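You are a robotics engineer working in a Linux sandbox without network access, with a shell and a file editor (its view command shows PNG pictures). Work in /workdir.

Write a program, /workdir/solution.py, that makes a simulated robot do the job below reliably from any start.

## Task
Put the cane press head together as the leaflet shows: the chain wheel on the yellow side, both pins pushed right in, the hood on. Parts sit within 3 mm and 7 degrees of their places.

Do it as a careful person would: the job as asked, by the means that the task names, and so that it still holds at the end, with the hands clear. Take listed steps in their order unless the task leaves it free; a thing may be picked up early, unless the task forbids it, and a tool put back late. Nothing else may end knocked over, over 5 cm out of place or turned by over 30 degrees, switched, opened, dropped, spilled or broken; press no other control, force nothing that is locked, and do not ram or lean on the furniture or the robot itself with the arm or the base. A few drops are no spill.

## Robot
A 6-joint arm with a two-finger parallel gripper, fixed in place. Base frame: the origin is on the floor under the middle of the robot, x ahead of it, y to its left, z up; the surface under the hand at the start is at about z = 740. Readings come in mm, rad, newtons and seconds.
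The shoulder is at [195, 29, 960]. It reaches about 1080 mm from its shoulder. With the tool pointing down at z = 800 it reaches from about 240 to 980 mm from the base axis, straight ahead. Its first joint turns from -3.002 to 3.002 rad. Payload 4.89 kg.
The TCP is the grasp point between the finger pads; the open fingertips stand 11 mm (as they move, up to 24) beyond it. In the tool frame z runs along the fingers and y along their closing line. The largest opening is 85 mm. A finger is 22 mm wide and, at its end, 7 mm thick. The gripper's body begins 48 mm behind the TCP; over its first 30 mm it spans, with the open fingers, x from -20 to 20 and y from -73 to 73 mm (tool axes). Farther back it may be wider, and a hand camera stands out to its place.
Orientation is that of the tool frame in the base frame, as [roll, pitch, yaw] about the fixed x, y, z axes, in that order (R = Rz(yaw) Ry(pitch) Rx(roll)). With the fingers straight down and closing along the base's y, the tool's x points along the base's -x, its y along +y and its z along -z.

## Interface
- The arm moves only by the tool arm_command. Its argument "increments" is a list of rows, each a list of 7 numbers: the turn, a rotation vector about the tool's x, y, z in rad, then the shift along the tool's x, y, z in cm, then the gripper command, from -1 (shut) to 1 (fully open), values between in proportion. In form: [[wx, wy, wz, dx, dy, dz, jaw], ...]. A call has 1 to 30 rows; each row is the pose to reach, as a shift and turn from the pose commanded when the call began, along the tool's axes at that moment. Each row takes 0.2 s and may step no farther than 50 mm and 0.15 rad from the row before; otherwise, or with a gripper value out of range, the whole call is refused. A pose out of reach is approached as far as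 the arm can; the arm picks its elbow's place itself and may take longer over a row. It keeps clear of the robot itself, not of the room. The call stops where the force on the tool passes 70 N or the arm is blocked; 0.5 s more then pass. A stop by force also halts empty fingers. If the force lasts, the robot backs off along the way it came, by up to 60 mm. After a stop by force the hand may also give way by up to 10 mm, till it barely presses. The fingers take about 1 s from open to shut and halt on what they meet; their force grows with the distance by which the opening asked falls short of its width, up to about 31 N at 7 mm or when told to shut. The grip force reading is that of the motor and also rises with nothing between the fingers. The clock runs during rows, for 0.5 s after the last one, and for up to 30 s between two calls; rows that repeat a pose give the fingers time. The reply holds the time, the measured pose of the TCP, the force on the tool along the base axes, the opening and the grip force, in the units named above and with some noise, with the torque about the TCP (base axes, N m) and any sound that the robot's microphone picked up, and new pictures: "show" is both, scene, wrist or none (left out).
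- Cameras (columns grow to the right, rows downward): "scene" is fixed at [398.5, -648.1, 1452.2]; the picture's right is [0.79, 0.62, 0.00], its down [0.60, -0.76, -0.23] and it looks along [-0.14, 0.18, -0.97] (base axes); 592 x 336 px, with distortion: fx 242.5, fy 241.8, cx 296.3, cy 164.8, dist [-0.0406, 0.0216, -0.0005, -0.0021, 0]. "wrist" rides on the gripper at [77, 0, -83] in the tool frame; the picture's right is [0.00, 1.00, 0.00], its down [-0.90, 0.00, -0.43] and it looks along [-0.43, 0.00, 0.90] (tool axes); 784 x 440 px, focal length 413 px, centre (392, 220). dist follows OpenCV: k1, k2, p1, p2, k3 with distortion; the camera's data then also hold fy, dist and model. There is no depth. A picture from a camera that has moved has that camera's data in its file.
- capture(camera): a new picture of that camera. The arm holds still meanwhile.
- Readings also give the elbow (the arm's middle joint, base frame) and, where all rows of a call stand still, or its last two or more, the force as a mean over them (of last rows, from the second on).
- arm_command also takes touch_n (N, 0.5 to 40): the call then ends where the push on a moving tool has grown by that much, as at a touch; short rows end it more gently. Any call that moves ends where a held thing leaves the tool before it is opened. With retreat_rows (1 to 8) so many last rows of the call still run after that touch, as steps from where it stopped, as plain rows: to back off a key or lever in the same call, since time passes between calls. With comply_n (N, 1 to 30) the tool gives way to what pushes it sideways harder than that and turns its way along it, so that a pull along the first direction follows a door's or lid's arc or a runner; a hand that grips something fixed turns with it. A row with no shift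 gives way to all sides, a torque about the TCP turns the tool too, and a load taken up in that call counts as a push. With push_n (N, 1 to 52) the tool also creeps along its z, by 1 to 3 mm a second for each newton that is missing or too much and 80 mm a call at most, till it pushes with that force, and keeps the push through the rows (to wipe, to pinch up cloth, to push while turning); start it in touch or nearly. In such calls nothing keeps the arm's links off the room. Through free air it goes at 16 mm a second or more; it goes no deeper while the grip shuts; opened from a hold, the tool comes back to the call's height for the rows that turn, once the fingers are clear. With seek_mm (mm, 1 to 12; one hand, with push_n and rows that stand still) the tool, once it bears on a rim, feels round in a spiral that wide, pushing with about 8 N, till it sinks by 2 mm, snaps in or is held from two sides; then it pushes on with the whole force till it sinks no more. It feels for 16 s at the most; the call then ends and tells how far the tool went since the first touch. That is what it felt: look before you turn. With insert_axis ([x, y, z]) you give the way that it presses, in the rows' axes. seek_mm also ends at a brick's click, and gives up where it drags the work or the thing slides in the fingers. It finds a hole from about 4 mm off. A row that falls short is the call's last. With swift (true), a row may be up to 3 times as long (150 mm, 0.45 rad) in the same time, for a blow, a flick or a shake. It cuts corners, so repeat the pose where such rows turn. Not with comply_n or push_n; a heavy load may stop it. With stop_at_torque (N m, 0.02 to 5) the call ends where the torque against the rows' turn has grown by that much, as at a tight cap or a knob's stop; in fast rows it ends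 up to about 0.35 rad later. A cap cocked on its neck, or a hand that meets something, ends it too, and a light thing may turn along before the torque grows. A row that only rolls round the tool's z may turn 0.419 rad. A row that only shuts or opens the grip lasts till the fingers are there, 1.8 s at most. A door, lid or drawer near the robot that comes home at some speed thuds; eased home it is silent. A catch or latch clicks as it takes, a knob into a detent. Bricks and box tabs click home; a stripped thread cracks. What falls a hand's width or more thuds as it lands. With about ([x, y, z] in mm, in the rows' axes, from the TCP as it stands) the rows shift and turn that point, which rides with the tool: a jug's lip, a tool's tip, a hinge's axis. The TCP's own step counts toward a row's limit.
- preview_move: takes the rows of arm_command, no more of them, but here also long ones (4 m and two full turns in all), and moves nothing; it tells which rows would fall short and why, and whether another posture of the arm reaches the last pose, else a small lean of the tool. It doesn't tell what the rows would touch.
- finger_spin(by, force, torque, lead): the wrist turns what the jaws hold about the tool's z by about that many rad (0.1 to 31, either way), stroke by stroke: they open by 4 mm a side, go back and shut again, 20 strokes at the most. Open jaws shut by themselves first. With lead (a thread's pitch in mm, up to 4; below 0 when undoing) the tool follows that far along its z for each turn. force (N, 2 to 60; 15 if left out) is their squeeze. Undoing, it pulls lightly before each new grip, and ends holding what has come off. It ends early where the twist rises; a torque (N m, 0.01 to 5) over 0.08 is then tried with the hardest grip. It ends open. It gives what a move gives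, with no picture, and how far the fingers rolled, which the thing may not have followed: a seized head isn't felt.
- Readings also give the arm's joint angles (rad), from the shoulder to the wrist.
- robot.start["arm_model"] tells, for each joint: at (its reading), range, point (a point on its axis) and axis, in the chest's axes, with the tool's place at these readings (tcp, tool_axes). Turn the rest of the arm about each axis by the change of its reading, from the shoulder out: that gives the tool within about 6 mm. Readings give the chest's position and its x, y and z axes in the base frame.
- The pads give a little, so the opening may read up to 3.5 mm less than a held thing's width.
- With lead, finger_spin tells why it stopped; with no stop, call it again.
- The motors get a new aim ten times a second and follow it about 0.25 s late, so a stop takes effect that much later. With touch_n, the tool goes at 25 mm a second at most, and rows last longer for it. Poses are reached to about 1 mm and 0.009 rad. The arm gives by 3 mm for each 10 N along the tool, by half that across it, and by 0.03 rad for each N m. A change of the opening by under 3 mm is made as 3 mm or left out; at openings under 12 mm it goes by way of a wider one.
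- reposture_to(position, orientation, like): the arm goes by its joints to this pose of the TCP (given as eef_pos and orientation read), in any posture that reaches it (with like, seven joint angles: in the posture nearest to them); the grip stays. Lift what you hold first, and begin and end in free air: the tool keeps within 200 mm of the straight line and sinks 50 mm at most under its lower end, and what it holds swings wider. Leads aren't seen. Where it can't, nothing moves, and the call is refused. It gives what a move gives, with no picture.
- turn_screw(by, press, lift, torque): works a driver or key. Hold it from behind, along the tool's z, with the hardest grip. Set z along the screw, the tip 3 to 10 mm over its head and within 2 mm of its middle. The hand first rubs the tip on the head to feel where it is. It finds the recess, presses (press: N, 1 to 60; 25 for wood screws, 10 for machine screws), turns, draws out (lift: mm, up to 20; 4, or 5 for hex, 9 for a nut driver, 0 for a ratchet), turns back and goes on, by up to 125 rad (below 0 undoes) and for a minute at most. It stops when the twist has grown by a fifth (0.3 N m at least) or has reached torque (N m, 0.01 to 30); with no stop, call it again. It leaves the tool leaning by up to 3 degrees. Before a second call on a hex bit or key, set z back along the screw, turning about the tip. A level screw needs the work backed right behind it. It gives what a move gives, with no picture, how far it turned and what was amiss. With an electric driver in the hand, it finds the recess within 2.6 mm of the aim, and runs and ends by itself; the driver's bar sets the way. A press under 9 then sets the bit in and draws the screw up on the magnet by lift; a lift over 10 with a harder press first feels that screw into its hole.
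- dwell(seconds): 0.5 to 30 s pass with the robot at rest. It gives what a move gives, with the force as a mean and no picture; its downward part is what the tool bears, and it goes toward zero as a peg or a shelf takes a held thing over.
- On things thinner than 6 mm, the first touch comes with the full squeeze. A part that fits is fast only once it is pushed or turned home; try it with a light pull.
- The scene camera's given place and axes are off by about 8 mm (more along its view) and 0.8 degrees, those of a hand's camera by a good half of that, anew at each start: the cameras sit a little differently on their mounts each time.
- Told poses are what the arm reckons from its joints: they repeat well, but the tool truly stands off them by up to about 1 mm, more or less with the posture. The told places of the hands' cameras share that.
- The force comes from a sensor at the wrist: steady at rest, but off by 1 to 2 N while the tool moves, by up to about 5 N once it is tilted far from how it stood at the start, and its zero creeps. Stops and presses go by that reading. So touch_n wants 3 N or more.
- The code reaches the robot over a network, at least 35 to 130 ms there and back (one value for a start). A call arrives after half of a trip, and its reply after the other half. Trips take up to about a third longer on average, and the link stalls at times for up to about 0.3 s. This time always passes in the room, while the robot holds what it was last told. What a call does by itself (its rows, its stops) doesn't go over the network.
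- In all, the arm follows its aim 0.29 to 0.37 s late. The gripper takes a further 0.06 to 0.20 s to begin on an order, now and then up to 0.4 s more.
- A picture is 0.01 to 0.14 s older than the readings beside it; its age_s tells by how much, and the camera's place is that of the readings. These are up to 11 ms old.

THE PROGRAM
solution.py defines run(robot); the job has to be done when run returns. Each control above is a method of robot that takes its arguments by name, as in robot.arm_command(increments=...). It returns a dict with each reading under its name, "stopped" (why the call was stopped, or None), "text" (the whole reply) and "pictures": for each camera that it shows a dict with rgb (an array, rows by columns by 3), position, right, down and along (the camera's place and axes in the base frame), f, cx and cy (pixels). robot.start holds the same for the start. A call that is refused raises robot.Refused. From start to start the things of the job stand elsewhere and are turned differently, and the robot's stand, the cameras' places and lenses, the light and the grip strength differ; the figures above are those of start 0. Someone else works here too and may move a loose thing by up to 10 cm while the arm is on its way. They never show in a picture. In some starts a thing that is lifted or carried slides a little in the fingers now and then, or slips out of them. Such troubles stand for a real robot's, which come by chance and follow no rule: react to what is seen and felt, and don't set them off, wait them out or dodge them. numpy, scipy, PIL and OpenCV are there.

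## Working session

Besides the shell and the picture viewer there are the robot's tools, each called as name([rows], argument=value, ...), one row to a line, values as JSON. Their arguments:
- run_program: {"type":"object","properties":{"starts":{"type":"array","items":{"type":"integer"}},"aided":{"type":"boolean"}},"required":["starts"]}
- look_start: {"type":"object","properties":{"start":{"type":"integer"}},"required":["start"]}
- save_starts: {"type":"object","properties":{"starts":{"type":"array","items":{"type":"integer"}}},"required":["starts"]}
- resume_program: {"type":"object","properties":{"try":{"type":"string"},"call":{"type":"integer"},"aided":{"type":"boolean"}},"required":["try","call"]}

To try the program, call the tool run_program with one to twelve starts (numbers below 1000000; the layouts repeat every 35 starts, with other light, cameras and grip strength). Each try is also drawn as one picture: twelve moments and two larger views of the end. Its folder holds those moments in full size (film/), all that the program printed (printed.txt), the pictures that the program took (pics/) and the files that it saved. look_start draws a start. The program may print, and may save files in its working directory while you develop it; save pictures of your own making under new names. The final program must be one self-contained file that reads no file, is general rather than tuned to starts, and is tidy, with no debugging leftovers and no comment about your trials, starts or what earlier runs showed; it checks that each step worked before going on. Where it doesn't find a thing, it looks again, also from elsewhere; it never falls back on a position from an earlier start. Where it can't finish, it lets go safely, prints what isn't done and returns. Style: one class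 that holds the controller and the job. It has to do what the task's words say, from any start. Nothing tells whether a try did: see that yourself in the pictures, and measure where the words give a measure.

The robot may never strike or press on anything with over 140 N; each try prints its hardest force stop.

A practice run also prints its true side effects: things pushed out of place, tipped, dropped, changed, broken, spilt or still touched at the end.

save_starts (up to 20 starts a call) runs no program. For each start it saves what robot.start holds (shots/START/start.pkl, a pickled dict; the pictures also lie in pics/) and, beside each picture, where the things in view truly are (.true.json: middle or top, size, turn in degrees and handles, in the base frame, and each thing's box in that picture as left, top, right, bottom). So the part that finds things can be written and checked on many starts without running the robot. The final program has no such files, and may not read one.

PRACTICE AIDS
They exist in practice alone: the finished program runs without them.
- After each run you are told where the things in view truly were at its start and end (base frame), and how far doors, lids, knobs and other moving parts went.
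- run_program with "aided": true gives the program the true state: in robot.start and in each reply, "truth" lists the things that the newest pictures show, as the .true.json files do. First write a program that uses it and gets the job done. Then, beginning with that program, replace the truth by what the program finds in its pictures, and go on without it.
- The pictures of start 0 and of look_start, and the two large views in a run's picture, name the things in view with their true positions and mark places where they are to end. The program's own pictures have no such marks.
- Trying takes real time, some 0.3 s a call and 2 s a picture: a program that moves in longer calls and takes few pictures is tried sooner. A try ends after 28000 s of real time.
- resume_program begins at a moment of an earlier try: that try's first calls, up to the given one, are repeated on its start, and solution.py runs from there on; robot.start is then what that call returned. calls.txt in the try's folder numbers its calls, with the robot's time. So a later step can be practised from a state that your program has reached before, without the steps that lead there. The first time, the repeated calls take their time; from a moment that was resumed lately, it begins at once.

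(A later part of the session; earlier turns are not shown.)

```bash
cd /workdir; cat src/e_vision.py src/f_plan.py
```

```text
    # ---------------------------------------------------------------------------------------- seeing

    def make_view(self, picture):
        rgb = np.asarray(picture["rgb"], np.float32)
        view = Record(told=told_camera(picture), f=picture["f"], centre=np.array([picture["cx"], picture["cy"]]) - 0.5)
        if np.any(picture.get("dist", 0)):
            lens = np.array([[view.f, 0, view.centre[0]], [0, picture.get("fy", view.f), view.centre[1]], [0, 0, 1]])
            square = np.array([[view.f, 0, view.centre[0]], [0, view.f, view.centre[1]], [0, 0, 1]])
            rgb = cv2.undistort(rgb, lens, np.array(picture["dist"], float), None, square)
        view.rgb, view.smooth = rgb, cv2.GaussianBlur(rgb, (0, 0), 0.7)
        view.masks, view.fingers = colour_masks(rgb, self.table_tint), round(self.width())
        return view

    def look(self):
        return self.make_view(self.robot.capture(camera="wrist")["pictures"]["wrist"])

    def camera(self, view):
        return view.told @ self.mount_error

    def project(self, view, points):
        return pixels(view, apply(inv(self.camera(view)), points))

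    def evidence(self, view, colour, ignore=None):
        """Where the colour shows and no known thing accounts for it, and which pixels can tell at all."""
        image, to_camera = view.masks[colour].copy(), inv(self.camera(view))
        blank = draw(view, hand(view.fingers).pieces, inv(self.mount @ self.mount_error), 7)
        for thing in self.others(ignore):
            covered = draw(view, thing.kind.body.pieces, to_camera @ thing.pose, 1)
            if colour in thing.kind.foil:
                covered &= (image < 0.25) | draw(view, thing.kind.foil[colour], to_camera @ thing.pose, 2)
            blank |= covered
        if self.table_edge is not None and colour != "paper":
            # A blob that only just overlaps the table's edge is a part; one that goes on beyond is the room.
            top, above = (np.insert(self.table_edge, 2, self.table_z + z, axis=1) for z in (0, 30))
            beyond = ~draw(view, [np.vstack([top, above])], to_camera)
            blobs = cv2.connectedComponents(((image > 0) | beyond).astype(np.uint8))[1]
            image[np.isin(blobs, np.unique(blobs[beyond])) & ~draw(view, [top], to_camera)] = 0
        image[blank] = 0
        return image, (~blank).astype(np.float32)

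    def others(self, ignore=None):
        """The known things that can stand in the way of a look."""
        return [t for t in self.things if t.kind.name != "board" and t is not ignore]

    def mosaic(self, views, images, centre, radius, height):
        """A level grid, 4 mm a cell, and the share of the views that show the colour at each cell."""
        ticks = np.arange(-radius, radius + 1, 4.0)
        cells = np.dstack([*np.meshgrid(ticks + centre[0], ticks + centre[1]), np.full((len(ticks),) * 2, height)])
        total, weight = 0, 0.3
        for view, (image, known) in zip(views, images):
            uv = self.project(view, cells)
            total, weight = total + sample(np.maximum(image, 0), uv), weight + sample(known, uv)
        return cells, total / weight

    def on_table(self, place, margin=-4):
        return self.table_edge is None or cv2.pointPolygonTest(self.table_edge, (place[0], place[1]), True) > margin

    def ground(self, place):
        """The height of what lies under a place: the seated pan, the frame's base, a board or the table."""
        heights = [self.table_z]
        for thing in self.things:
            if thing.kind.deck and (thing.step or thing.kind.size > FIXTURE_SIZE):
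                if (np.abs(apply(inv(thing.pose), place)[:2]) < thing.kind.body.high[:2]).all():
                    heights.append(thing.pose[2, 3] + thing.kind.deck)
        return max(heights)

    def stood(self, kind, place, attitude):
        """The pose of a thing with this attitude that stands on the ground at a place."""
        return moved(attitude, (*place[:2], self.ground(place) - apply(attitude, kind.body.corners)[:, 2].min()))

    def candidates(self, kind, views, images, centre, radius, count):
        """Places where a blob of the kind's main colour and size stands out from its surroundings."""
        piece = np.vstack([piece for colour, piece in kind.patches if colour == kind.patches[0][0]])
        width = np.sqrt(np.prod(np.ptp(piece, axis=0)[:2])) / 4
        height = self.table_z + (22 if kind.size < FIXTURE_SIZE else BOARD_TOP)
        cells, mean = self.mosaic(views, images, centre, radius + 3 * width, height)
        blob = cv2.GaussianBlur(mean, (0, 0), 0.3 * width)
        score = blob - 0.6 * cv2.GaussianBlur(mean, (0, 0), 0.9 * width)
        peaks = (score == cv2.dilate(score, np.ones((int(width) | 1,) * 2, np.uint8))) & (score > 0.08)
        places = cells[peaks][np.argsort(-score[peaks])]
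        return [p for p in places if self.on_table(p) and np.linalg.norm((p - centre)[:2]) < radius * 1.42][:count]

    @staticmethod
    def coverage(patches, T, sheets, layer=0):
        """The evidence for the patches' colours inside their silhouettes; with layer 1, the most there could be."""
        return sum(sum_inside(images[colour][layer], outline(view, apply(to_camera @ T, piece)))
                   for view, to_camera, images in sheets for colour, piece in patches)

    def colour_match(self, kind, T, sheets):
        """How well the least convincing of the kind's colours shows where it should, from -1 to 1."""
        groups = [[patch for patch in kind.patches if patch[0] == colour] for colour in sheets[0][2]]
        return min(self.coverage(group, T, sheets) / (self.coverage(group, T, sheets, 1) + 50) for group in groups)

    def polish(self, kind, T, sheets, steps=(0.25, 0.12, 0.05)):
        """Shifts and turns a pose until its silhouettes gather the most colour."""
        best = self.coverage(kind.patches, T, sheets)
        moves = np.diag([1, 1, 0, 0, 0, 3 / kind.size])[[0, 1, 5]]
        for size in np.array(steps) * kind.size ** 0.75:
            for _ in range(6):
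                before = best
                for move in np.vstack([moves, -moves]):
                    score = self.coverage(kind.patches, nudged(T, move * size), sheets)
                    if score > best:
                        best, T = score, nudged(T, move * size)
                if best == before:
                    break
        return T

    def edge_rows(self, kind, T, view, reach, blockers):
        """Measures the model's edges in a view: offsets, weights, lengths, and slopes for the pose and the mount."""
        body, camera = kind.body, self.camera(view)
        M = inv(camera) @ T
        index = visible_edges(body, inv(M)[:3, 3])
        points = apply(M, body.point[index])
        uv = pixels(view, points)
        shown = (points[:, 2] > 20) & ((uv > reach + 2) & (uv < np.array(view.rgb.shape[1::-1]) - reach - 3)).all(1)
        gripper = hand(view.fingers), camera @ inv(self.mount @ self.mount_error), 2.0
        for other, S, grow in [gripper] + blockers:
            if shown.any():
                shown[shown] = ~hides(other, apply(inv(S) @ camera, points[shown]), apply(inv(S), camera[:3, 3]), grow)
        if not shown.any():
            return np.zeros((0, 15))
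        index, points, uv = index[shown], points[shown], uv[shown]
        tangent = pixels(view, points + body.step[index] @ M[:3, :3].T) - uv
        normal = unit(tangent)[:, ::-1] * (1, -1)
        offset, clear = find_edges(view, uv, normal, reach)
        slope = np.c_[normal, -(normal * points[:, :2]).sum(1) / points[:, 2]] * view.f / points[:, 2:]
        push = slope @ camera[:3, :3].T
        return np.c_[offset, clear, np.linalg.norm(tangent, axis=1), push, np.cross(body.point[index] @ T[:3, :3].T, push),
                     -slope, -np.cross(points, slope)]

    def blockers(self, T, size, views, ignore):
        """The known things that may hide something at this pose."""
        near = []
        eyes = [self.camera(view)[:3, 3] for view in views]
        for thing in self.others(ignore):
            middle, *local = apply(inv(thing.pose), [T[:3, 3], *eyes])
            if any(hides(thing.kind.body, middle[None], eye, size * 0.6)[0] for eye in local):
                near.append((thing.kind.body, thing.pose, -0.3))
        return near

    def fit(self, kind, T, views, reaches, leeway=None, ignore=None, axes=np.eye(3), calibrate=False):
        """Fits a model's edges to the views. The leeway (mm and degrees, along axes) holds it near where it began."""
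        leeway = leeway or ((30, 30, 0.3, 0.01, 0.01, 10) if kind.size > FIXTURE_SIZE else (6, 6, 4, 15, 15, 15))
        stiffness = np.zeros((12, 12))
        both = np.kron(np.eye(2), axes)
        stiffness[:6, :6] = both @ np.diag((np.array(leeway) * DEGREES) ** -2.0) @ both.T
        stiffness[6:, 6:] = np.diag((np.array([5, 5, 5, 1, 1, 1]) * DEGREES * (1 if calibrate else 1e-6)) ** -2.0)
        start, blockers = T, self.blockers(T, kind.size, views, ignore)
        for reach in reaches:
            rows = np.vstack([np.zeros((0, 15))] + [self.edge_rows(kind, T, view, reach, blockers) for view in views])
            offset, clear, length, J = rows[:, 0], rows[:, 1], rows[:, 2], rows[:, 3:]
            strain = np.r_[T[:3, 3] - start[:3, 3], untwist(T @ inv(start))[3:], untwist(self.mount_error) * calibrate]
            step = np.zeros(12)
            for scale in (0.8, 0.5, 0.35, 0.3):
                weight = clear * np.minimum(length / 5, 1) / (1 + ((offset - J @ step) / (scale * reach)) ** 2) ** 2
                step = np.linalg.solve(J.T @ (J * weight[:, None]) + stiffness, J.T @ (weight * offset) - stiffness @ strain)
            T = nudged(T, step[:6])
            if calibrate:
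                self.mount_error = self.mount_error @ twist(step[6:])
        tolerance = np.maximum(0.7, 0.3 * np.linalg.norm(J[:, :3], axis=1))
        matched = length @ (clear * np.exp(-((offset - J @ step) / tolerance) ** 2))
        return Record(kind=kind, pose=T, step=None, support=matched / max(length.sum(), 1), length=length.sum(),
                      score=matched - 0.2 * length.sum())

    def shake(self, best, views, jumps, leeway, ignore, axes):
        """Tries jumps (mm and degrees, along axes) off a fit, which may have locked on to a neighbouring edge."""
        jumps = [np.kron(np.eye(2), axes) @ (jump * DEGREES) for jump in np.diag(jumps) if jump.any()]
        for _ in range(4):
            tries = [self.fit(best.kind, nudged(best.pose, sign * jump), views, (5, 3, 2, 1.5), leeway, ignore, axes)
                     for jump in jumps for sign in (1, -1)]
            top = max(tries, key=lambda found: found.support)
            if top.support < best.support + 0.025:
                break
            best = top
        return best

    def sheets(self, kind, views, ignore=None):
        colours = {colour for colour, _ in kind.patches}
        return [(view, inv(self.camera(view)), {c: self.evidence(view, c, ignore) for c in colours}) for view in views]

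    def best_fit(self, kind, starts, sheets, ignore):
        """Fits the model's edges from each start, and returns the fit with the most merit."""
        views, large = [sheet[0] for sheet in sheets], kind.size > FIXTURE_SIZE
        scale = max(1.0, min(view.f / gap(self.camera(view), starts[0])[0] for view in views))
        reaches = np.array([14, 10, 6, 4] if large else [5.5, 4, 2.5]) * scale
        fits = [self.fit(kind, T, views if large else views[:3], reaches.round(), ignore=ignore) for T in starts]
        starts = distinct([found.pose for found in sorted(fits, key=lambda found: -found.score)], kind, 5, 6)
        starts += [starts[0] @ turn(X, 180)] * (len(kind.rests) > 1)
        fits = [self.fit(kind, T, views, (4, 3, 2, 2, 1.5), ignore=ignore) for T in starts]
        for found in fits:
            found.merit = (found.score / (max(other.length for other in fits) + 3 * kind.size * scale)
                           + 0.3 * self.colour_match(kind, found.pose, sheets))
        return max(fits, key=lambda found: found.merit)

    def identify(self, kind, sheets, place, ignore=None, yaws=range(0, 360, 15)):
        """The pose that best explains what shows near a place as a thing of this kind."""
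        around = place + box(-1, 1, -1, 1, 0, 0) * kind.size / 4
        shown = [sample(images[kind.patches[0][0]][1], self.project(view, around)[None]).sum() for view, _, images in sheets]
        sheets = [sheets[k] for k in np.argsort(shown)[::-1][:8 if kind.size > FIXTURE_SIZE else 4] if shown[k] > 0]
        if not sheets:
            return None

        def ranked(poses):
            return sorted(poses, key=lambda T: -self.coverage(kind.patches, T, sheets))

        blocky, known = len(kind.rests) > 1, [ignore.pose] if ignore else []
        tilts = kind.tilts if blocky else kind.tilts[:1]
        attitudes = distinct([turn(Z, yaw) @ tilt @ rest for rest in kind.rests for tilt in tilts for yaw in yaws], kind, 999, 2)
        starts = ranked(moved(self.stood(kind, place, A), offset) for A in attitudes for offset in kind.offsets)
        first = self.polish(kind, starts[0], sheets)
        starts = ranked(moved(T, (first - starts[0])[:3, 3] * (1, 1, 0)) for T in starts)
        if not blocky:
            starts = ranked(self.polish(kind, T, sheets) for T in starts[:3] + distinct(starts, kind, 4, 25)[1:])
            return self.best_fit(kind, starts + [starts[0] @ tilt for tilt in kind.tilts[1:]] + known, sheets, ignore)
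        if self.colour_match(kind, first, sheets) < -0.25:
            return None
        best, others = None, sorted(starts[30:], key=lambda T: np.abs(T[2, :3]).max() < 0.99)
        for batch in (starts[:30], others[:60], others[60:110]):
            if batch and (best is None or FAINT < best.merit < BEYOND_DOUBT):
                known = [best.pose] if best else known
                best = self.best_fit(kind, [self.polish(kind, T, sheets, (0.1,)) for T in batch] + known, sheets, ignore)
        return best

    def locate(self, kind, views, centre, radius, wanted=1):
        """Up to so many things of this kind near a place, the most convincing first."""
        sheets, fits = self.sheets(kind, views), []
        for place in self.candidates(kind, views, [s[2][kind.patches[0][0]] for s in sheets], centre, radius, wanted + 3):
            found = self.identify(kind, sheets, place)
            if found and found.merit > FAINT and not self.overlaps(found, self.others()):
                if not self.overlaps(found, [other for other in fits if other.merit > found.merit]):
                    fits = [other for other in fits if not self.overlaps(found, [other])] + [found]
            if sum(found.merit > CONVINCING for found in fits) >= wanted:
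                break
        return sorted(fits, key=lambda found: -found.merit)[:wanted]

    @staticmethod
    def overlaps(thing, others):
        core = apply(thing.pose, thing.kind.skin * 0.6)
        return any(distance(other.kind.body, apply(inv(other.pose), core)).min() < -1.1 for other in others
                   if other.kind.name != "stand" and (thing.kind.name != "board" or other.kind.name == "board"))

    def find_table(self, views):
        cells, share = self.mosaic(views, [self.evidence(v, "table") for v in views], self.frame.pose[:3, 3], 720, self.table_z)
        inside = cv2.morphologyEx((share > 0.6).astype(np.uint8), cv2.MORPH_OPEN, np.ones((5, 5), np.uint8))
        self.table_edge = cv2.convexHull(cells[inside > 0][:, :2].astype(np.float32))[:, 0]

    # -------------------------------------------------------------------------------------- planning

    def reachable(self, paths):
        """For each list of tool poses: whether the arm reaches them all, and its joints at the first."""
        paths = np.array(paths).reshape(len(paths), -1, 4, 4)
        q, reached = self.joints(paths)
        return reached.reshape(len(paths), -1).all(1), q[::paths.shape[1]]

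    @staticmethod
    def cramp(room):
        return max(0.0, 7 - room) ** 2 / 12

    @staticmethod
    def strain(q):
        """The cost of a posture: a wrist rolled far round, an elbow stretched out."""
        return abs(q[5] - q[0]) / 8 + 3 * max(0.0, 0.5 - q[2])

    def grips_in_reach(self, kind, P):
        """The grips that the arm can bring to a part at this pose, with what each would cost in the open."""
        usable = [grip for grip in kind.grips if lean(P @ grip.pose) < MOST_LEAN]
        tools = [P @ grip.pose for grip in usable]
        reached, q = self.reachable([[T, T @ shift(z=-BACK_OFF), moved(T, LIFT * Z)] for T in tools])
        return [Record(grip=grip, tool=T, joints=joints, opening=None, cost=grip.cost + lean(T) / 30 + self.strain(joints))
                for grip, T, ok, joints in zip(usable, tools, reached, q) if ok]

    def has_room(self, thing, pick):
        """Whether the hand can get to a grip. The first call settles how wide to open, and adds to the cost."""
        if pick.opening is None:
            pick.opening, T, options = 0, pick.tool, []
            closed = self.hand_room(T, pick.grip.width, thing)
            if closed > WORK_ROOM and self.arm_room(pick.joints) > 10:
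                closed = min(closed, *(self.hand_room(moved(T, Z * up), pick.grip.width, thing) for up in (LIFT / 2, LIFT)))
                for extra, cost in ((16, 0.0), (9, 0.8)):
                    opening = max(pick.grip.width + extra, 13)
                    room = min(closed, *(self.hand_room(T @ shift(z=-back), opening, thing) for back in (0, 15, 30, BACK_OFF)))
                    options += [(cost + self.cramp(room), opening)] * bool(room > WORK_ROOM)
                    if room > 6:
                        break
            if options:
                pick.cost, pick.opening = pick.cost + min(options)[0], min(options)[1]
        return pick.opening > 0

    @staticmethod
    def run_in(kind, step):
        """How far out of its seat a part is clear of the frame."""
        corners = apply(step.seat, kind.body.corners)
        return (POST_TOP - corners[:, 2].min() if step.way[2] else corners[:, 1].max() + POST_FACE) + 9

    def seat_option(self, thing, step, T, width, least_room=WORK_ROOM):
        """How far short of the seated tool pose T the hand has to let go, and what that costs; None if it can't."""
        out = -self.frame.pose[:3, :3] @ step.way
        run_in, last = self.run_in(thing.kind, step), 12.0
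        if not thing.kind.slide and self.hand_room(T, width, thing) < least_room:
            return None
        reached, q = self.reachable([[moved(T, out * d) for d in (0, run_in / 2, run_in + HOVER)]])
        if not reached[0] or self.arm_room(q[0]) < 10:
            return None
        rooms, short = [], run_in
        while short > 0:
            lower = max(0, short - np.clip(last - 2, 2, 10))
            last = min(self.hand_room(moved(T, out * lower), w, thing) for w in (width, width + RELEASE))
            if last < least_room + 1.5 * bool(thing.kind.slide):
                break
            rooms, short = rooms + [last], lower
        if short > min(thing.kind.slide, max(0, run_in - 35)):
            return None
        room = np.percentile(rooms, 40) if short else min(rooms)
        return Record(short=short, cost=self.cramp(room) + short / 25 + lean(T) / 15 + self.strain(q[0]))

    def plan_direct(self, thing, step, picks):
        """The best way from where the part lies straight into its seat, or None."""
        spins = [turn(X, angle) for angle in range(-40, 41, 10)] if thing.kind.spins else [np.eye(4)]
        seats = [step.seat @ S @ spin for S in thing.kind.symmetry for spin in spins]
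        pairs = [(pick.cost + lean(seat @ pick.grip.pose) / 15, pick, seat) for pick in picks for seat in seats
                 if lean(seat @ pick.grip.pose) < 37]
        best = None
        for least, pick, seat in sorted(pairs, key=lambda pair: pair[0]):
            if best and least > best.cost - 0.3 - best.short / 25:
                break
            if pick.opening != 0:
                option = self.seat_option(thing, step, self.frame.pose @ seat @ pick.grip.pose, pick.grip.width)
                if option and self.has_room(thing, pick) and (best is None or pick.cost + option.cost < best.cost):
                    best = Record(pick=pick, seat=seat, cost=pick.cost + option.cost, short=option.short)
        return best

    def free_spots(self, thing):
        """Level places within easy reach where a part can be put down, the roomiest first."""
        grid = np.mgrid[-520:521:20, -320:201:20, 0:1].reshape(3, -1).T
        places = np.array([p for p in apply(self.frame.pose, grid)
                           if self.on_table(p, 30 + thing.kind.size / 2) and 420 < np.linalg.norm(p[:2]) < 850])
        room = np.full(len(places), 130.0)
        for other in self.things:
            if other.kind.name == "board":
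                local = np.abs(apply(inv(other.pose), places)[:, :2]) - other.kind.body.high[:2]
                room[np.abs(local.max(1)) < thing.kind.size / 2 + 12] = 0
            elif other is not thing:
                near = cKDTree(apply(other.pose, other.kind.skin)[:, :2]).query(places[:, :2])[0]
                room = np.minimum(room, near * (0.7 if other.kind.size > FIXTURE_SIZE else 1))
        spots = []
        for k in np.argsort(np.linalg.norm(places - thing.pose[:3, 3], axis=1) / 25 - room):
            if room[k] > thing.kind.size / 2 + 12 and len(spots) < 4 and all(gap(pose(places[k]), pose(s))[0] > 70 for s in spots):
                spots.append(places[k])
        return spots

    def plan_rest(self, thing, picks):
        """A pick and a free spot that leave the part as upright as can be, and handy for the next grip."""
        kind = thing.kind
        picks = list(itertools.islice((p for p in sorted(picks, key=lambda p: p.cost) if self.has_room(thing, p)), 50))
        spins = [turn(X, angle) for angle in (0, 20, -20)] if kind.spins else [np.eye(4)]
        tail = kind.tilts[-1] if kind.spins else np.eye(4)
        rests = [tail @ rest @ S @ spin for rest in kind.rests for S in kind.symmetry for spin in spins]
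        options = []
        for rank, spot in enumerate(self.free_spots(thing)):
            out = self.outward(spot)
            for rest, yaw in itertools.product(rests, range(0, 360, 30)):
                P = self.stood(kind, spot, turn(Z, yaw) @ rest)
                top = max((P @ kind.symmetry)[:, :3, 2], key=lambda axis: axis[2] - 0.1 * axis @ out)
                upset = 0 if kind.spins else round(1 - top[2])
                awkward = 1 + top @ out if upset == 1 else abs(P[:3, 0] @ out) / 2
                options += [(20 * upset + 2 * awkward + rank / 2 + pick.cost + lean(P @ pick.grip.pose) / 30, pick, P)
                            for pick in picks if lean(P @ pick.grip.pose) < MOST_LEAN]
        for _, pick, P in sorted(options, key=lambda option: option[0]):
            T = P @ pick.grip.pose
            if self.hand_room(T, pick.grip.width + RELEASE, thing) > WORK_ROOM:
                reached, q = self.reachable([[T, T @ shift(z=-BACK_OFF), moved(T, LIFT * Z)]])
                if reached[0] and self.has_room(thing, Record(grip=pick.grip, tool=T, joints=q[0], opening=None, cost=0)):
                    return Record(pick=pick, rest=P)
        return None
```

```bash
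cd /workdir; cat src/g_stock.py src/h_job.py
```

```text
    # ---------------------------------------------------------------------------------- taking stock

    def look_at(self, target, range_, slant=0.0, roll=0.0, thing=None):
        """A list with one view of the target; an empty one if the camera can't be brought there."""
        if not self.held and self.hand_room(self.aim, 85) > 8:
            self.opening = 85.0
        T = self.viewpoint(target, range_, slant, roll, thing)
        if T is None:
            return []
        self.travel(T)
        return [self.look()]

    def frame_guesses(self):
        """Where to look for the frame: where it was, wherever the first pictures show green, then all round."""
        places = [self.frame.pose[:3, 3]] if self.calibrated else []
        for picture in self.robot.start["pictures"].values():
            view = self.make_view(picture)
            green = view.masks["green"]
            places += self.candidates(self.kinds["frame"], [view], [(green, np.ones_like(green))], 500 * X, 800, 2)
        places += [apply(turn(Z, bearing), (780, 0, 0)) for bearing in (-60, -25, 10, 45, 80, -95)]
        return [np.r_[place[:2], self.table_z] for place in places if 400 < np.linalg.norm(place[:2]) < 1150]

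    def balance_colours(self, views):
        """Takes the table's tint in these views as the colour reference."""
        log = np.log(np.vstack([np.zeros(3)] + [view.smooth[::4, ::4].reshape(-1, 3) for view in views]) + 4)
        u, v = log[:, 0] - log[:, 1], log[:, 2] - log[:, 1]
        table = (v - u > 0.2) & (v > -0.05) & (log[:, 1] > 4.2)
        if table.mean() > 0.05:
            self.table_tint = np.median(u[table]), np.median(v[table])
        for view in views:
            view.masks = colour_masks(view.rgb, self.table_tint)

    def set_frame(self, T):
        """Notes where the frame stands, with the parts that sit in it."""
        if self.frame is None:
            self.frame = Record(kind=self.kinds["frame"], pose=T, step=None)
            self.things.append(self.frame)
        self.frame.pose = T
        for thing in self.things:
            if thing.step:
                thing.pose = T @ thing.seat

    def calibrate(self, views, reaches):
        """Fits the frame, the table's height and the camera's mount together. Returns whether the fit holds."""
        before = self.mount_error
        found = self.fit(self.frame.kind, self.frame.pose, views, reaches, (30, 30, 10, 0.01, 0.01, 10), self.frame, calibrate=True)
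        if found.support < 0.8 * WELL_SEEN:
            self.mount_error = before
            return False
        self.set_frame(found.pose)
        self.table_z, self.calibrated = found.pose[2, 3], True
        return True

    def sight_frame(self, views, place, radius):
        known, self.things = self.things, []
        found = self.locate(self.kinds["frame"], views, place, radius)
        self.things = known
        if found:
            self.set_frame(found[0].pose)
        return bool(found)

    def calibrate_afresh(self, views):
        """Calibrates with no good value for the mount yet. How single views disagree about the frame's place gives one."""
        kind, before, place = self.frame.kind, self.mount_error, self.frame.pose[:3, 3]
        rows, fits = [np.c_[np.zeros((3, 3)), np.eye(3) / 10, np.zeros(3)]], []
        for view in views:
            if self.sight_frame([view], place, 100):
                fits.append(self.fit(kind, self.frame.pose, [view], (14, 10, 6, 4, 3, 2), (30, 30, 20, 1, 1, 10), self.frame))
                rows.append(np.c_[np.eye(3), -self.camera(view)[:3, :3], fits[-1].pose[:3, 3]] * fits[-1].support ** 2)
        if len(fits) > 2:
            rows = np.vstack(rows)
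            place, offset = np.linalg.lstsq(rows[:, :6], rows[:, 6], rcond=None)[0].reshape(2, 3)
            ahead = max(fits, key=lambda found: found.support).pose[:3, 0]
            self.mount_error = before @ pose(offset)
            self.set_frame(pose(place) @ turn(Z, np.degrees(np.arctan2(ahead[1], ahead[0]))))
            if self.calibrate(views, (12, 8, 6, 4, 3, 2, 2, 1.5, 1.5)):
                return True
        self.mount_error = before
        return False

    def circle_frame(self):
        place, more_roll = self.frame.pose[:3, 3] + 80 * Z, self.variation[2] / 2
        return [view for range_, slant, roll in FRAME_VIEWS for view in self.look_at(place, range_, slant, roll + more_roll)]

    def find_frame(self):
        """Finds the frame and measures it from several sides. Returns the views."""
        if self.calibrated:
            views = self.circle_frame()
            if self.calibrate(views, (6, 4, 3, 2, 2, 1.5, 1.5)):
                return views
        for guess in self.frame_guesses():
            views = self.look_at(guess, 440, -10, self.variation[2])
            self.balance_colours(views)
            if self.sight_frame(views, guess, 280):
                views = self.circle_frame()
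                self.balance_colours(views)
                if self.calibrate_afresh(views):
                    return views
        raise RuntimeError("the frame can't be found")

    def find_leaflet(self, views, places):
        """The leaflet stands behind the frame and faces the same way."""
        kind, F = self.kinds["leaflet"], self.frame.pose
        sheets, yaws = self.sheets(kind, views), np.degrees(np.arctan2(F[1, 0], F[0, 0])) + np.arange(-45, 46, 15)
        fits = [self.identify(kind, sheets, place, yaws=yaws) for place in places + list(apply(F, [(-80, 270, 0), (80, 270, 0)]))]
        return sorted(filter(None, fits), key=lambda found: -found.merit)[:1]

    def note(self, thing, T):
        """Notes where a loose part lies; a round one that is held up off the ground lies on a stand."""
        if thing.kind.spins:
            across = unit(np.cross(Z, T[:3, 0]))
            T = tool_pose(T[:3, 3], across, np.cross(T[:3, 0], across))
            stands = [other for other in self.things if other.kind is thing.kind.stand and gap(other.pose, T)[0] < 30]
            for stand in stands:
                self.forget(stand)
            if T[2, 3] - self.stood(thing.kind, T[:3, 3], pose(axes=T[:3, :3]))[2, 3] > 4:
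                self.things.append(Record(kind=thing.kind.stand, pose=T, step=None))
        thing.pose = T

    def wanted(self, name):
        return sum(step.name == name and not step.done for step in self.steps)

    def survey(self):
        """Finds the frame, the parts that aren't in it yet, and what stands round them."""
        dx, dy, roll = self.variation = next(self.variations)
        views = self.find_frame()
        for x, y in SURVEY_PLACES:
            views += self.look_at(apply(self.frame.pose, (x + dx, y + dy, 0)), 400, -10, roll)
        if not self.calibrate(views, (3, 2, 2, 1.5, 1.5)):
            raise RuntimeError("the frame has been moved")
        leaflets = [thing.pose[:3, 3] for thing in self.things if thing.kind.name == "leaflet"]
        self.things = [thing for thing in self.things if thing is self.frame or thing.step or thing.kind.name == "stand"]
        self.table_edge = None
        self.find_table(views)
        self.things += self.find_leaflet(views, leaflets)
        for name, kind in self.kinds.items():
            wanted = 2 if name == "board" else self.wanted(name)
            for found in self.locate(kind, views, self.frame.pose[:3, 3], 600, wanted) if wanted else ():
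                self.note(found, found.pose)
                self.things.append(found)

    def inspect(self, thing):
        """Measures a loose part from close by."""
        kind, place, views, found = thing.kind, thing.pose[:3, 3], [], None
        for slant, roll in ((0, 55), (0, -55), (25, 0), (-20, 0), (15, 130), (15, -130)):
            views += self.look_at(place, 170 + 0.6 * kind.size, slant, roll, thing)
            if len(views) > 1:
                found = self.identify(kind, self.sheets(kind, views, thing), place, thing)
                if (found and found.merit > CONVINCING) or len(views) == 4:
                    break
        if not found or found.merit < DOUBTFUL:
            self.forget(thing)
            raise RuntimeError(f"the {kind.name} isn't where it was")
        self.note(thing, self.shake(found, views, (2, 2, 2, 0, 0, 0), None, thing, found.pose[:3, :3]).pose)

    # -------------------------------------------------------------------------------------- handling

    def lift_at(self, kind, P):
        """How far a part rises straight up from a pose: right out of the frame, if it lies between the posts."""
        points = apply(inv(self.frame.pose) @ P, kind.skin)
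        inside = (np.abs(points[:, :2]) < (CHEEK + 10, POST_FACE)).all(1).any()
        return max(LIFT, (POST_TOP + HOVER - points[:, 2].min()) * inside)

    def pick(self, thing, pick):
        """Takes a part with the planned grip, after a last look, and lifts it."""
        self.opening = pick.opening
        self.travel(pick.tool @ shift(z=-BACK_OFF))
        seen = self.fit(thing.kind, thing.pose, [self.look()], (8, 5, 3, 2, 1.5), (3, 3, 0.15, 0.2, 0.2, 3), thing)
        if seen.support < STILL_THERE or gap(seen.pose, thing.pose)[0] > 4:
            raise RuntimeError(f"the {thing.kind.name} has been moved")
        thing.pose, thing.home, thing.grip = seen.pose, seen.pose, pick.grip
        self.line(thing.pose @ thing.grip.pose @ shift(z=-BACK_OFF))
        self.grasp(thing)
        self.way_out = moved(self.aim, self.lift_at(thing.kind, thing.pose) * Z)
        self.leave()

    def grasp(self, thing):
        """Moves the open hand straight in to the part's grip, and shuts it."""
        opening, self.way_out = self.opening, self.aim
        if not self.creep(thing.pose @ thing.grip.pose, TOUCH, slow_end=4):
            raise RuntimeError(f"something is in the way of the {thing.kind.name}")
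        self.set_fingers(0)
        if not -5 < self.reply["opening"] - thing.grip.width < 2.5:
            self.set_fingers(opening)
            raise RuntimeError(f"the grip on the {thing.kind.name} failed")
        self.held, thing.in_hand, thing.step = thing, inv(thing.grip.pose), None

    def leave(self):
        """Comes out of a tight place the way that was noted on going in."""
        if self.way_out is not None:
            self.line(self.way_out, 15)
            self.way_out = None

    def let_go(self):
        thing, self.held = self.held, None
        self.set_fingers(max(thing.grip.width + RELEASE, 13))

    def measure_grip(self, view):
        """Measures how the part sits in the fingers: it may have slid, or turned about the closing line."""
        thing, tool, fits = self.held, self.measured(), []
        leeway = 1, 0.7, 0.7, 0.3, 1.5, 0.3
        for x, z, tilt in SLIDES:
            start = tool @ shift(x, 0, z) @ turn(Y, tilt) @ thing.in_hand
            fits.append(self.fit(thing.kind, start, [view], (9, 6, 4, 3, 2, 1.5), leeway, thing, tool[:3, :3]))
            fits[-1].merit = fits[-1].support - 0.004 * (abs(x) + z) - 0.002 * abs(tilt)
            if fits[-1].merit > CLEARLY_SEEN:
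                fits = fits[-1:]
                break
        best = max((self.shake(found, [view], (2.5, 1.5, 2.5, 0, 5, 0), leeway, thing, tool[:3, :3])
                    for found in sorted(fits, key=lambda found: -found.merit)[:2]), key=lambda found: found.support)
        if best.support < STILL_HELD:
            raise RuntimeError(f"the {thing.kind.name} has shifted in the fingers")
        thing.pose, thing.in_hand = best.pose, inv(tool) @ best.pose

    def put_down(self, P):
        """Sets the held part down at a pose, by touch, with the hand turned as it was when it took the part."""
        thing = self.held
        T = P @ thing.grip.pose
        sag = apply(P, thing.kind.body.corners)[:, 2].min() - apply(T @ thing.in_hand, thing.kind.body.corners)[:, 2].min()
        self.travel(moved(T, (self.lift_at(thing.kind, P) + max(0, sag)) * Z))
        self.way_out = self.aim
        self.creep(moved(T, -5 * Z), TOUCH, slow_end=15)
        self.let_go()
        self.way_out = self.aim @ shift(z=-BACK_OFF)
        self.leave()

    def fetch(self, thing, step):
        """Takes a part in a grip with which it can go in, turning it over on the way if need be. False if it can't."""
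        for moves in range(5):
            self.inspect(thing)
            picks = self.grips_in_reach(thing.kind, thing.pose)
            plan = self.plan_direct(thing, step, picks)
            easy = plan and (plan.cost - plan.short / 25 < 4 or moves > 1)
            detour = None if easy else self.plan_rest(thing, picks)
            if not (plan or detour):
                break
            self.pick(thing, (detour or plan).pick)
            if not detour:
                thing.seat = plan.seat
                return True
            self.put_down(detour.rest)
        return False

    def track_frame(self, views):
        """Measures the frame again from close by. Returns whether it still stands where it did."""
        found = self.fit(self.frame.kind, self.frame.pose, views, (9, 6, 4, 3, 2, 1.5), (5, 5, 0.3, 0.01, 0.01, 2), self.frame)
        if found.support > FRAME_SUPPORT:
            self.set_frame(found.pose)
        return found.support > FRAME_SUPPORT

    def aim_at_seat(self, step):
        """The tool pose, in the frame's axes, that seats the held part, and how far short of it to let go.

        A part that has turned a little in the fingers is carried in as it is, if the hand has no room to set it true.
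        """
        thing, aims = self.held, []
        true = thing.seat @ inv(thing.in_hand)
        planned = pose(thing.seat[:3, 3], (thing.seat @ thing.grip.pose)[:3, :3]) @ pose(-thing.in_hand[:3, 3])
        for T, cost in [(true, 0), (planned, 1.5)][:2 if step.way[2] and gap(true, planned)[1] < 5 else 1]:
            option = self.seat_option(thing, step, self.frame.pose @ T, thing.grip.width, 0.5)
            aims += [(cost + option.cost, T, option.short)] if option else []
        if not aims:
            raise RuntimeError(f"the {step.name} sits askew in the fingers")
        return min(aims, key=lambda aim: aim[0])[1:]

    def push_in(self, step, T, short=0.0, slow_start=0.0):
        """Carries the held part along its guides to the tool pose T, or short of it, and lets go. False if it sticks."""
        thing, level, way = self.held, not step.way[2], self.frame.pose[:3, :3] @ step.way
        self.creep(moved(T, way * -(short or -4)), TOUCH * (2 if level else 1.3), slow_start, 0 if short else 10)
        arrived = (T - self.measured())[:3, 3] @ way < short + 2.5
        if arrived:
            if level:
                self.follow([moved(self.aim, way * press) for press in (1.5, 3, 3)])
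            self.let_go()
            thing.step, thing.pose = step, self.frame.pose @ thing.seat
        self.leave()
        return arrived

    def insert(self, step):
        """Puts the held part into its seat and lets go."""
        thing, level = self.held, not step.way[2]
        run_in, seated = self.run_in(thing.kind, step), thing.seat @ thing.grip.pose

        def tool(back, aside=(0, 0, 0)):
            return self.frame.pose @ pose(aside - step.way * back) @ seated

        for across, further in ASIDES:
            aside = across * X + further * np.cross(step.way, X)
            self.travel(tool(-45, 58 * Z) if level else tool(run_in + HOVER))
            view = self.look()
            if not self.track_frame([view]):
                self.find_frame()
                continue
            self.measure_grip(view)
            seated, short = self.aim_at_seat(step)
            if level:
                self.line(tool(run_in + HOVER, 58 * Z))
                self.line(tool(run_in + HOVER, aside), 20)
            self.line(tool(run_in, aside))
            self.way_out = tool(run_in + HOVER, aside)
            if self.push_in(step, tool(0, aside), short, 18):
                return
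        raise RuntimeError(f"the {step.name} doesn't go in")

    def reseat(self, step, P):
        """Takes the step's part where it lies, at P near its seat, in the grip that brought it, and sets it right."""
        thing, way = step.part, self.frame.pose[:3, :3] @ step.way
        T, seated = P @ thing.grip.pose, self.frame.pose @ thing.seat @ thing.grip.pose
        proud = (seated - T)[:3, 3] @ way
        self.opening = max(thing.grip.width + RELEASE, 13)
        if self.hand_room(T, self.opening, thing) < 0.5:
            raise RuntimeError(f"the {step.name} is stuck out of reach")
        self.travel(moved(T, -way * (self.run_in(thing.kind, step) + HOVER - proud)))
        thing.pose = P
        self.grasp(thing)
        self.line(moved(T, -2 * way))
        self.line(moved(seated, -way * (max(proud, 0) + 2)), 1)
        if not self.push_in(step, seated, self.aim_at_seat(step)[1]):
            self.insert(step)

    # ------------------------------------------------------------------------------------------- job

    def view_seat(self, step):
        """Looks at a step's seat from both sides. Returns the pose of the part that shows in its guides, or None."""
        thing, place, views = step.part, apply(self.frame.pose, step.seat[:3, 3]), []
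        for slant, roll in ((12, 50), (12, -50), (30, 0), (-10, 0)):
            views += self.look_at(place, 270, slant, roll) if len(views) < 2 else []
        self.track_frame(views)
        sheets, leeway, best = self.sheets(thing.kind, views, thing), (2, 2, 3, 3, 3, 3), None
        for back in np.arange(0, self.run_in(thing.kind, step), 5):
            start = self.frame.pose @ pose(-back * step.way) @ thing.seat
            found = self.fit(thing.kind, start, views, (6, 4, 3, 2, 1.5), leeway, thing)
            if not back:
                found = self.shake(found, views, (2, 2, 0, 0, 0, 0), leeway, thing, start[:3, :3])
            found.merit = found.support + 0.15 * self.colour_match(thing.kind, found.pose, sheets)
            if found.merit > max(WELL_SEEN + 0.05 * bool(back), best.merit + 0.05 if best else 0):
                best = found
            if best and best.merit > CLEARLY_SEEN:
                break
        return best and best.pose

    def check(self, step):
        """Sees whether the step's part sits in its seat, sets it right if need be, and notes the step as done."""
        thing = step.part
        for limit in (thing.kind.snug, thing.kind.snug, 2.4, 2.8):
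            P = self.view_seat(step)
            self.forget(thing)
            if P is None:
                break
            thing.step, thing.pose = step, self.frame.pose @ thing.seat
            self.things.append(thing)
            off, degrees = gap(thing.pose, P)
            if off < limit and degrees < 5:
                step.done = True
                break
            self.reseat(step, P)
        return step.done

    def do(self, step):
        loose = [thing for thing in self.things if thing.kind.name == step.name and not thing.step]
        one_missing = sum(thing.merit > CONVINCING for thing in loose) < self.wanted(step.name)
        if step.part and one_missing and self.check(step):
            return
        for thing in loose:
            if self.fetch(thing, step):
                step.part = thing
                self.insert(step)
                if self.check(step):
                    return
                raise RuntimeError(f"the {step.name} isn't in its seat")
        raise RuntimeError(f"no {step.name} is to be had")

    def back_off(self):
        """Gets clear after a setback, and puts back what the hand holds."""
        self.leave()
        if self.held:
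            self.put_down(self.held.home)

    def withdraw(self):
        """Sets down what the hand still holds, on whatever lies below it, and lifts the hand clear."""
        if self.held:
            self.creep(moved(self.aim, Z * (self.table_z - self.aim[2, 3])), TOUCH)
            self.let_go()
        self.line(self.raised(self.aim, 330))

    def work(self):
        self.back_off()
        self.survey()
        for step in self.steps:
            if not step.done:
                self.do(step)

    def succeeds(self, action):
        try:
            action()
        except (RuntimeError, self.robot.Refused) as setback:
            print(f"Setback: {setback}.")
            return False
        return True

    def assemble(self):
        if not any(self.succeeds(self.work) for _ in range(MOST_SETBACKS)):
            self.succeeds(self.back_off)
        if not self.succeeds(self.withdraw):
            self.succeeds(self.withdraw)
        missing = [step.name for step in self.steps if not step.done]
        print(f"Not done: {', '.join(missing)}." if missing else "The press head is assembled.")


def run(robot):
    CanePress(robot).assemble()
```

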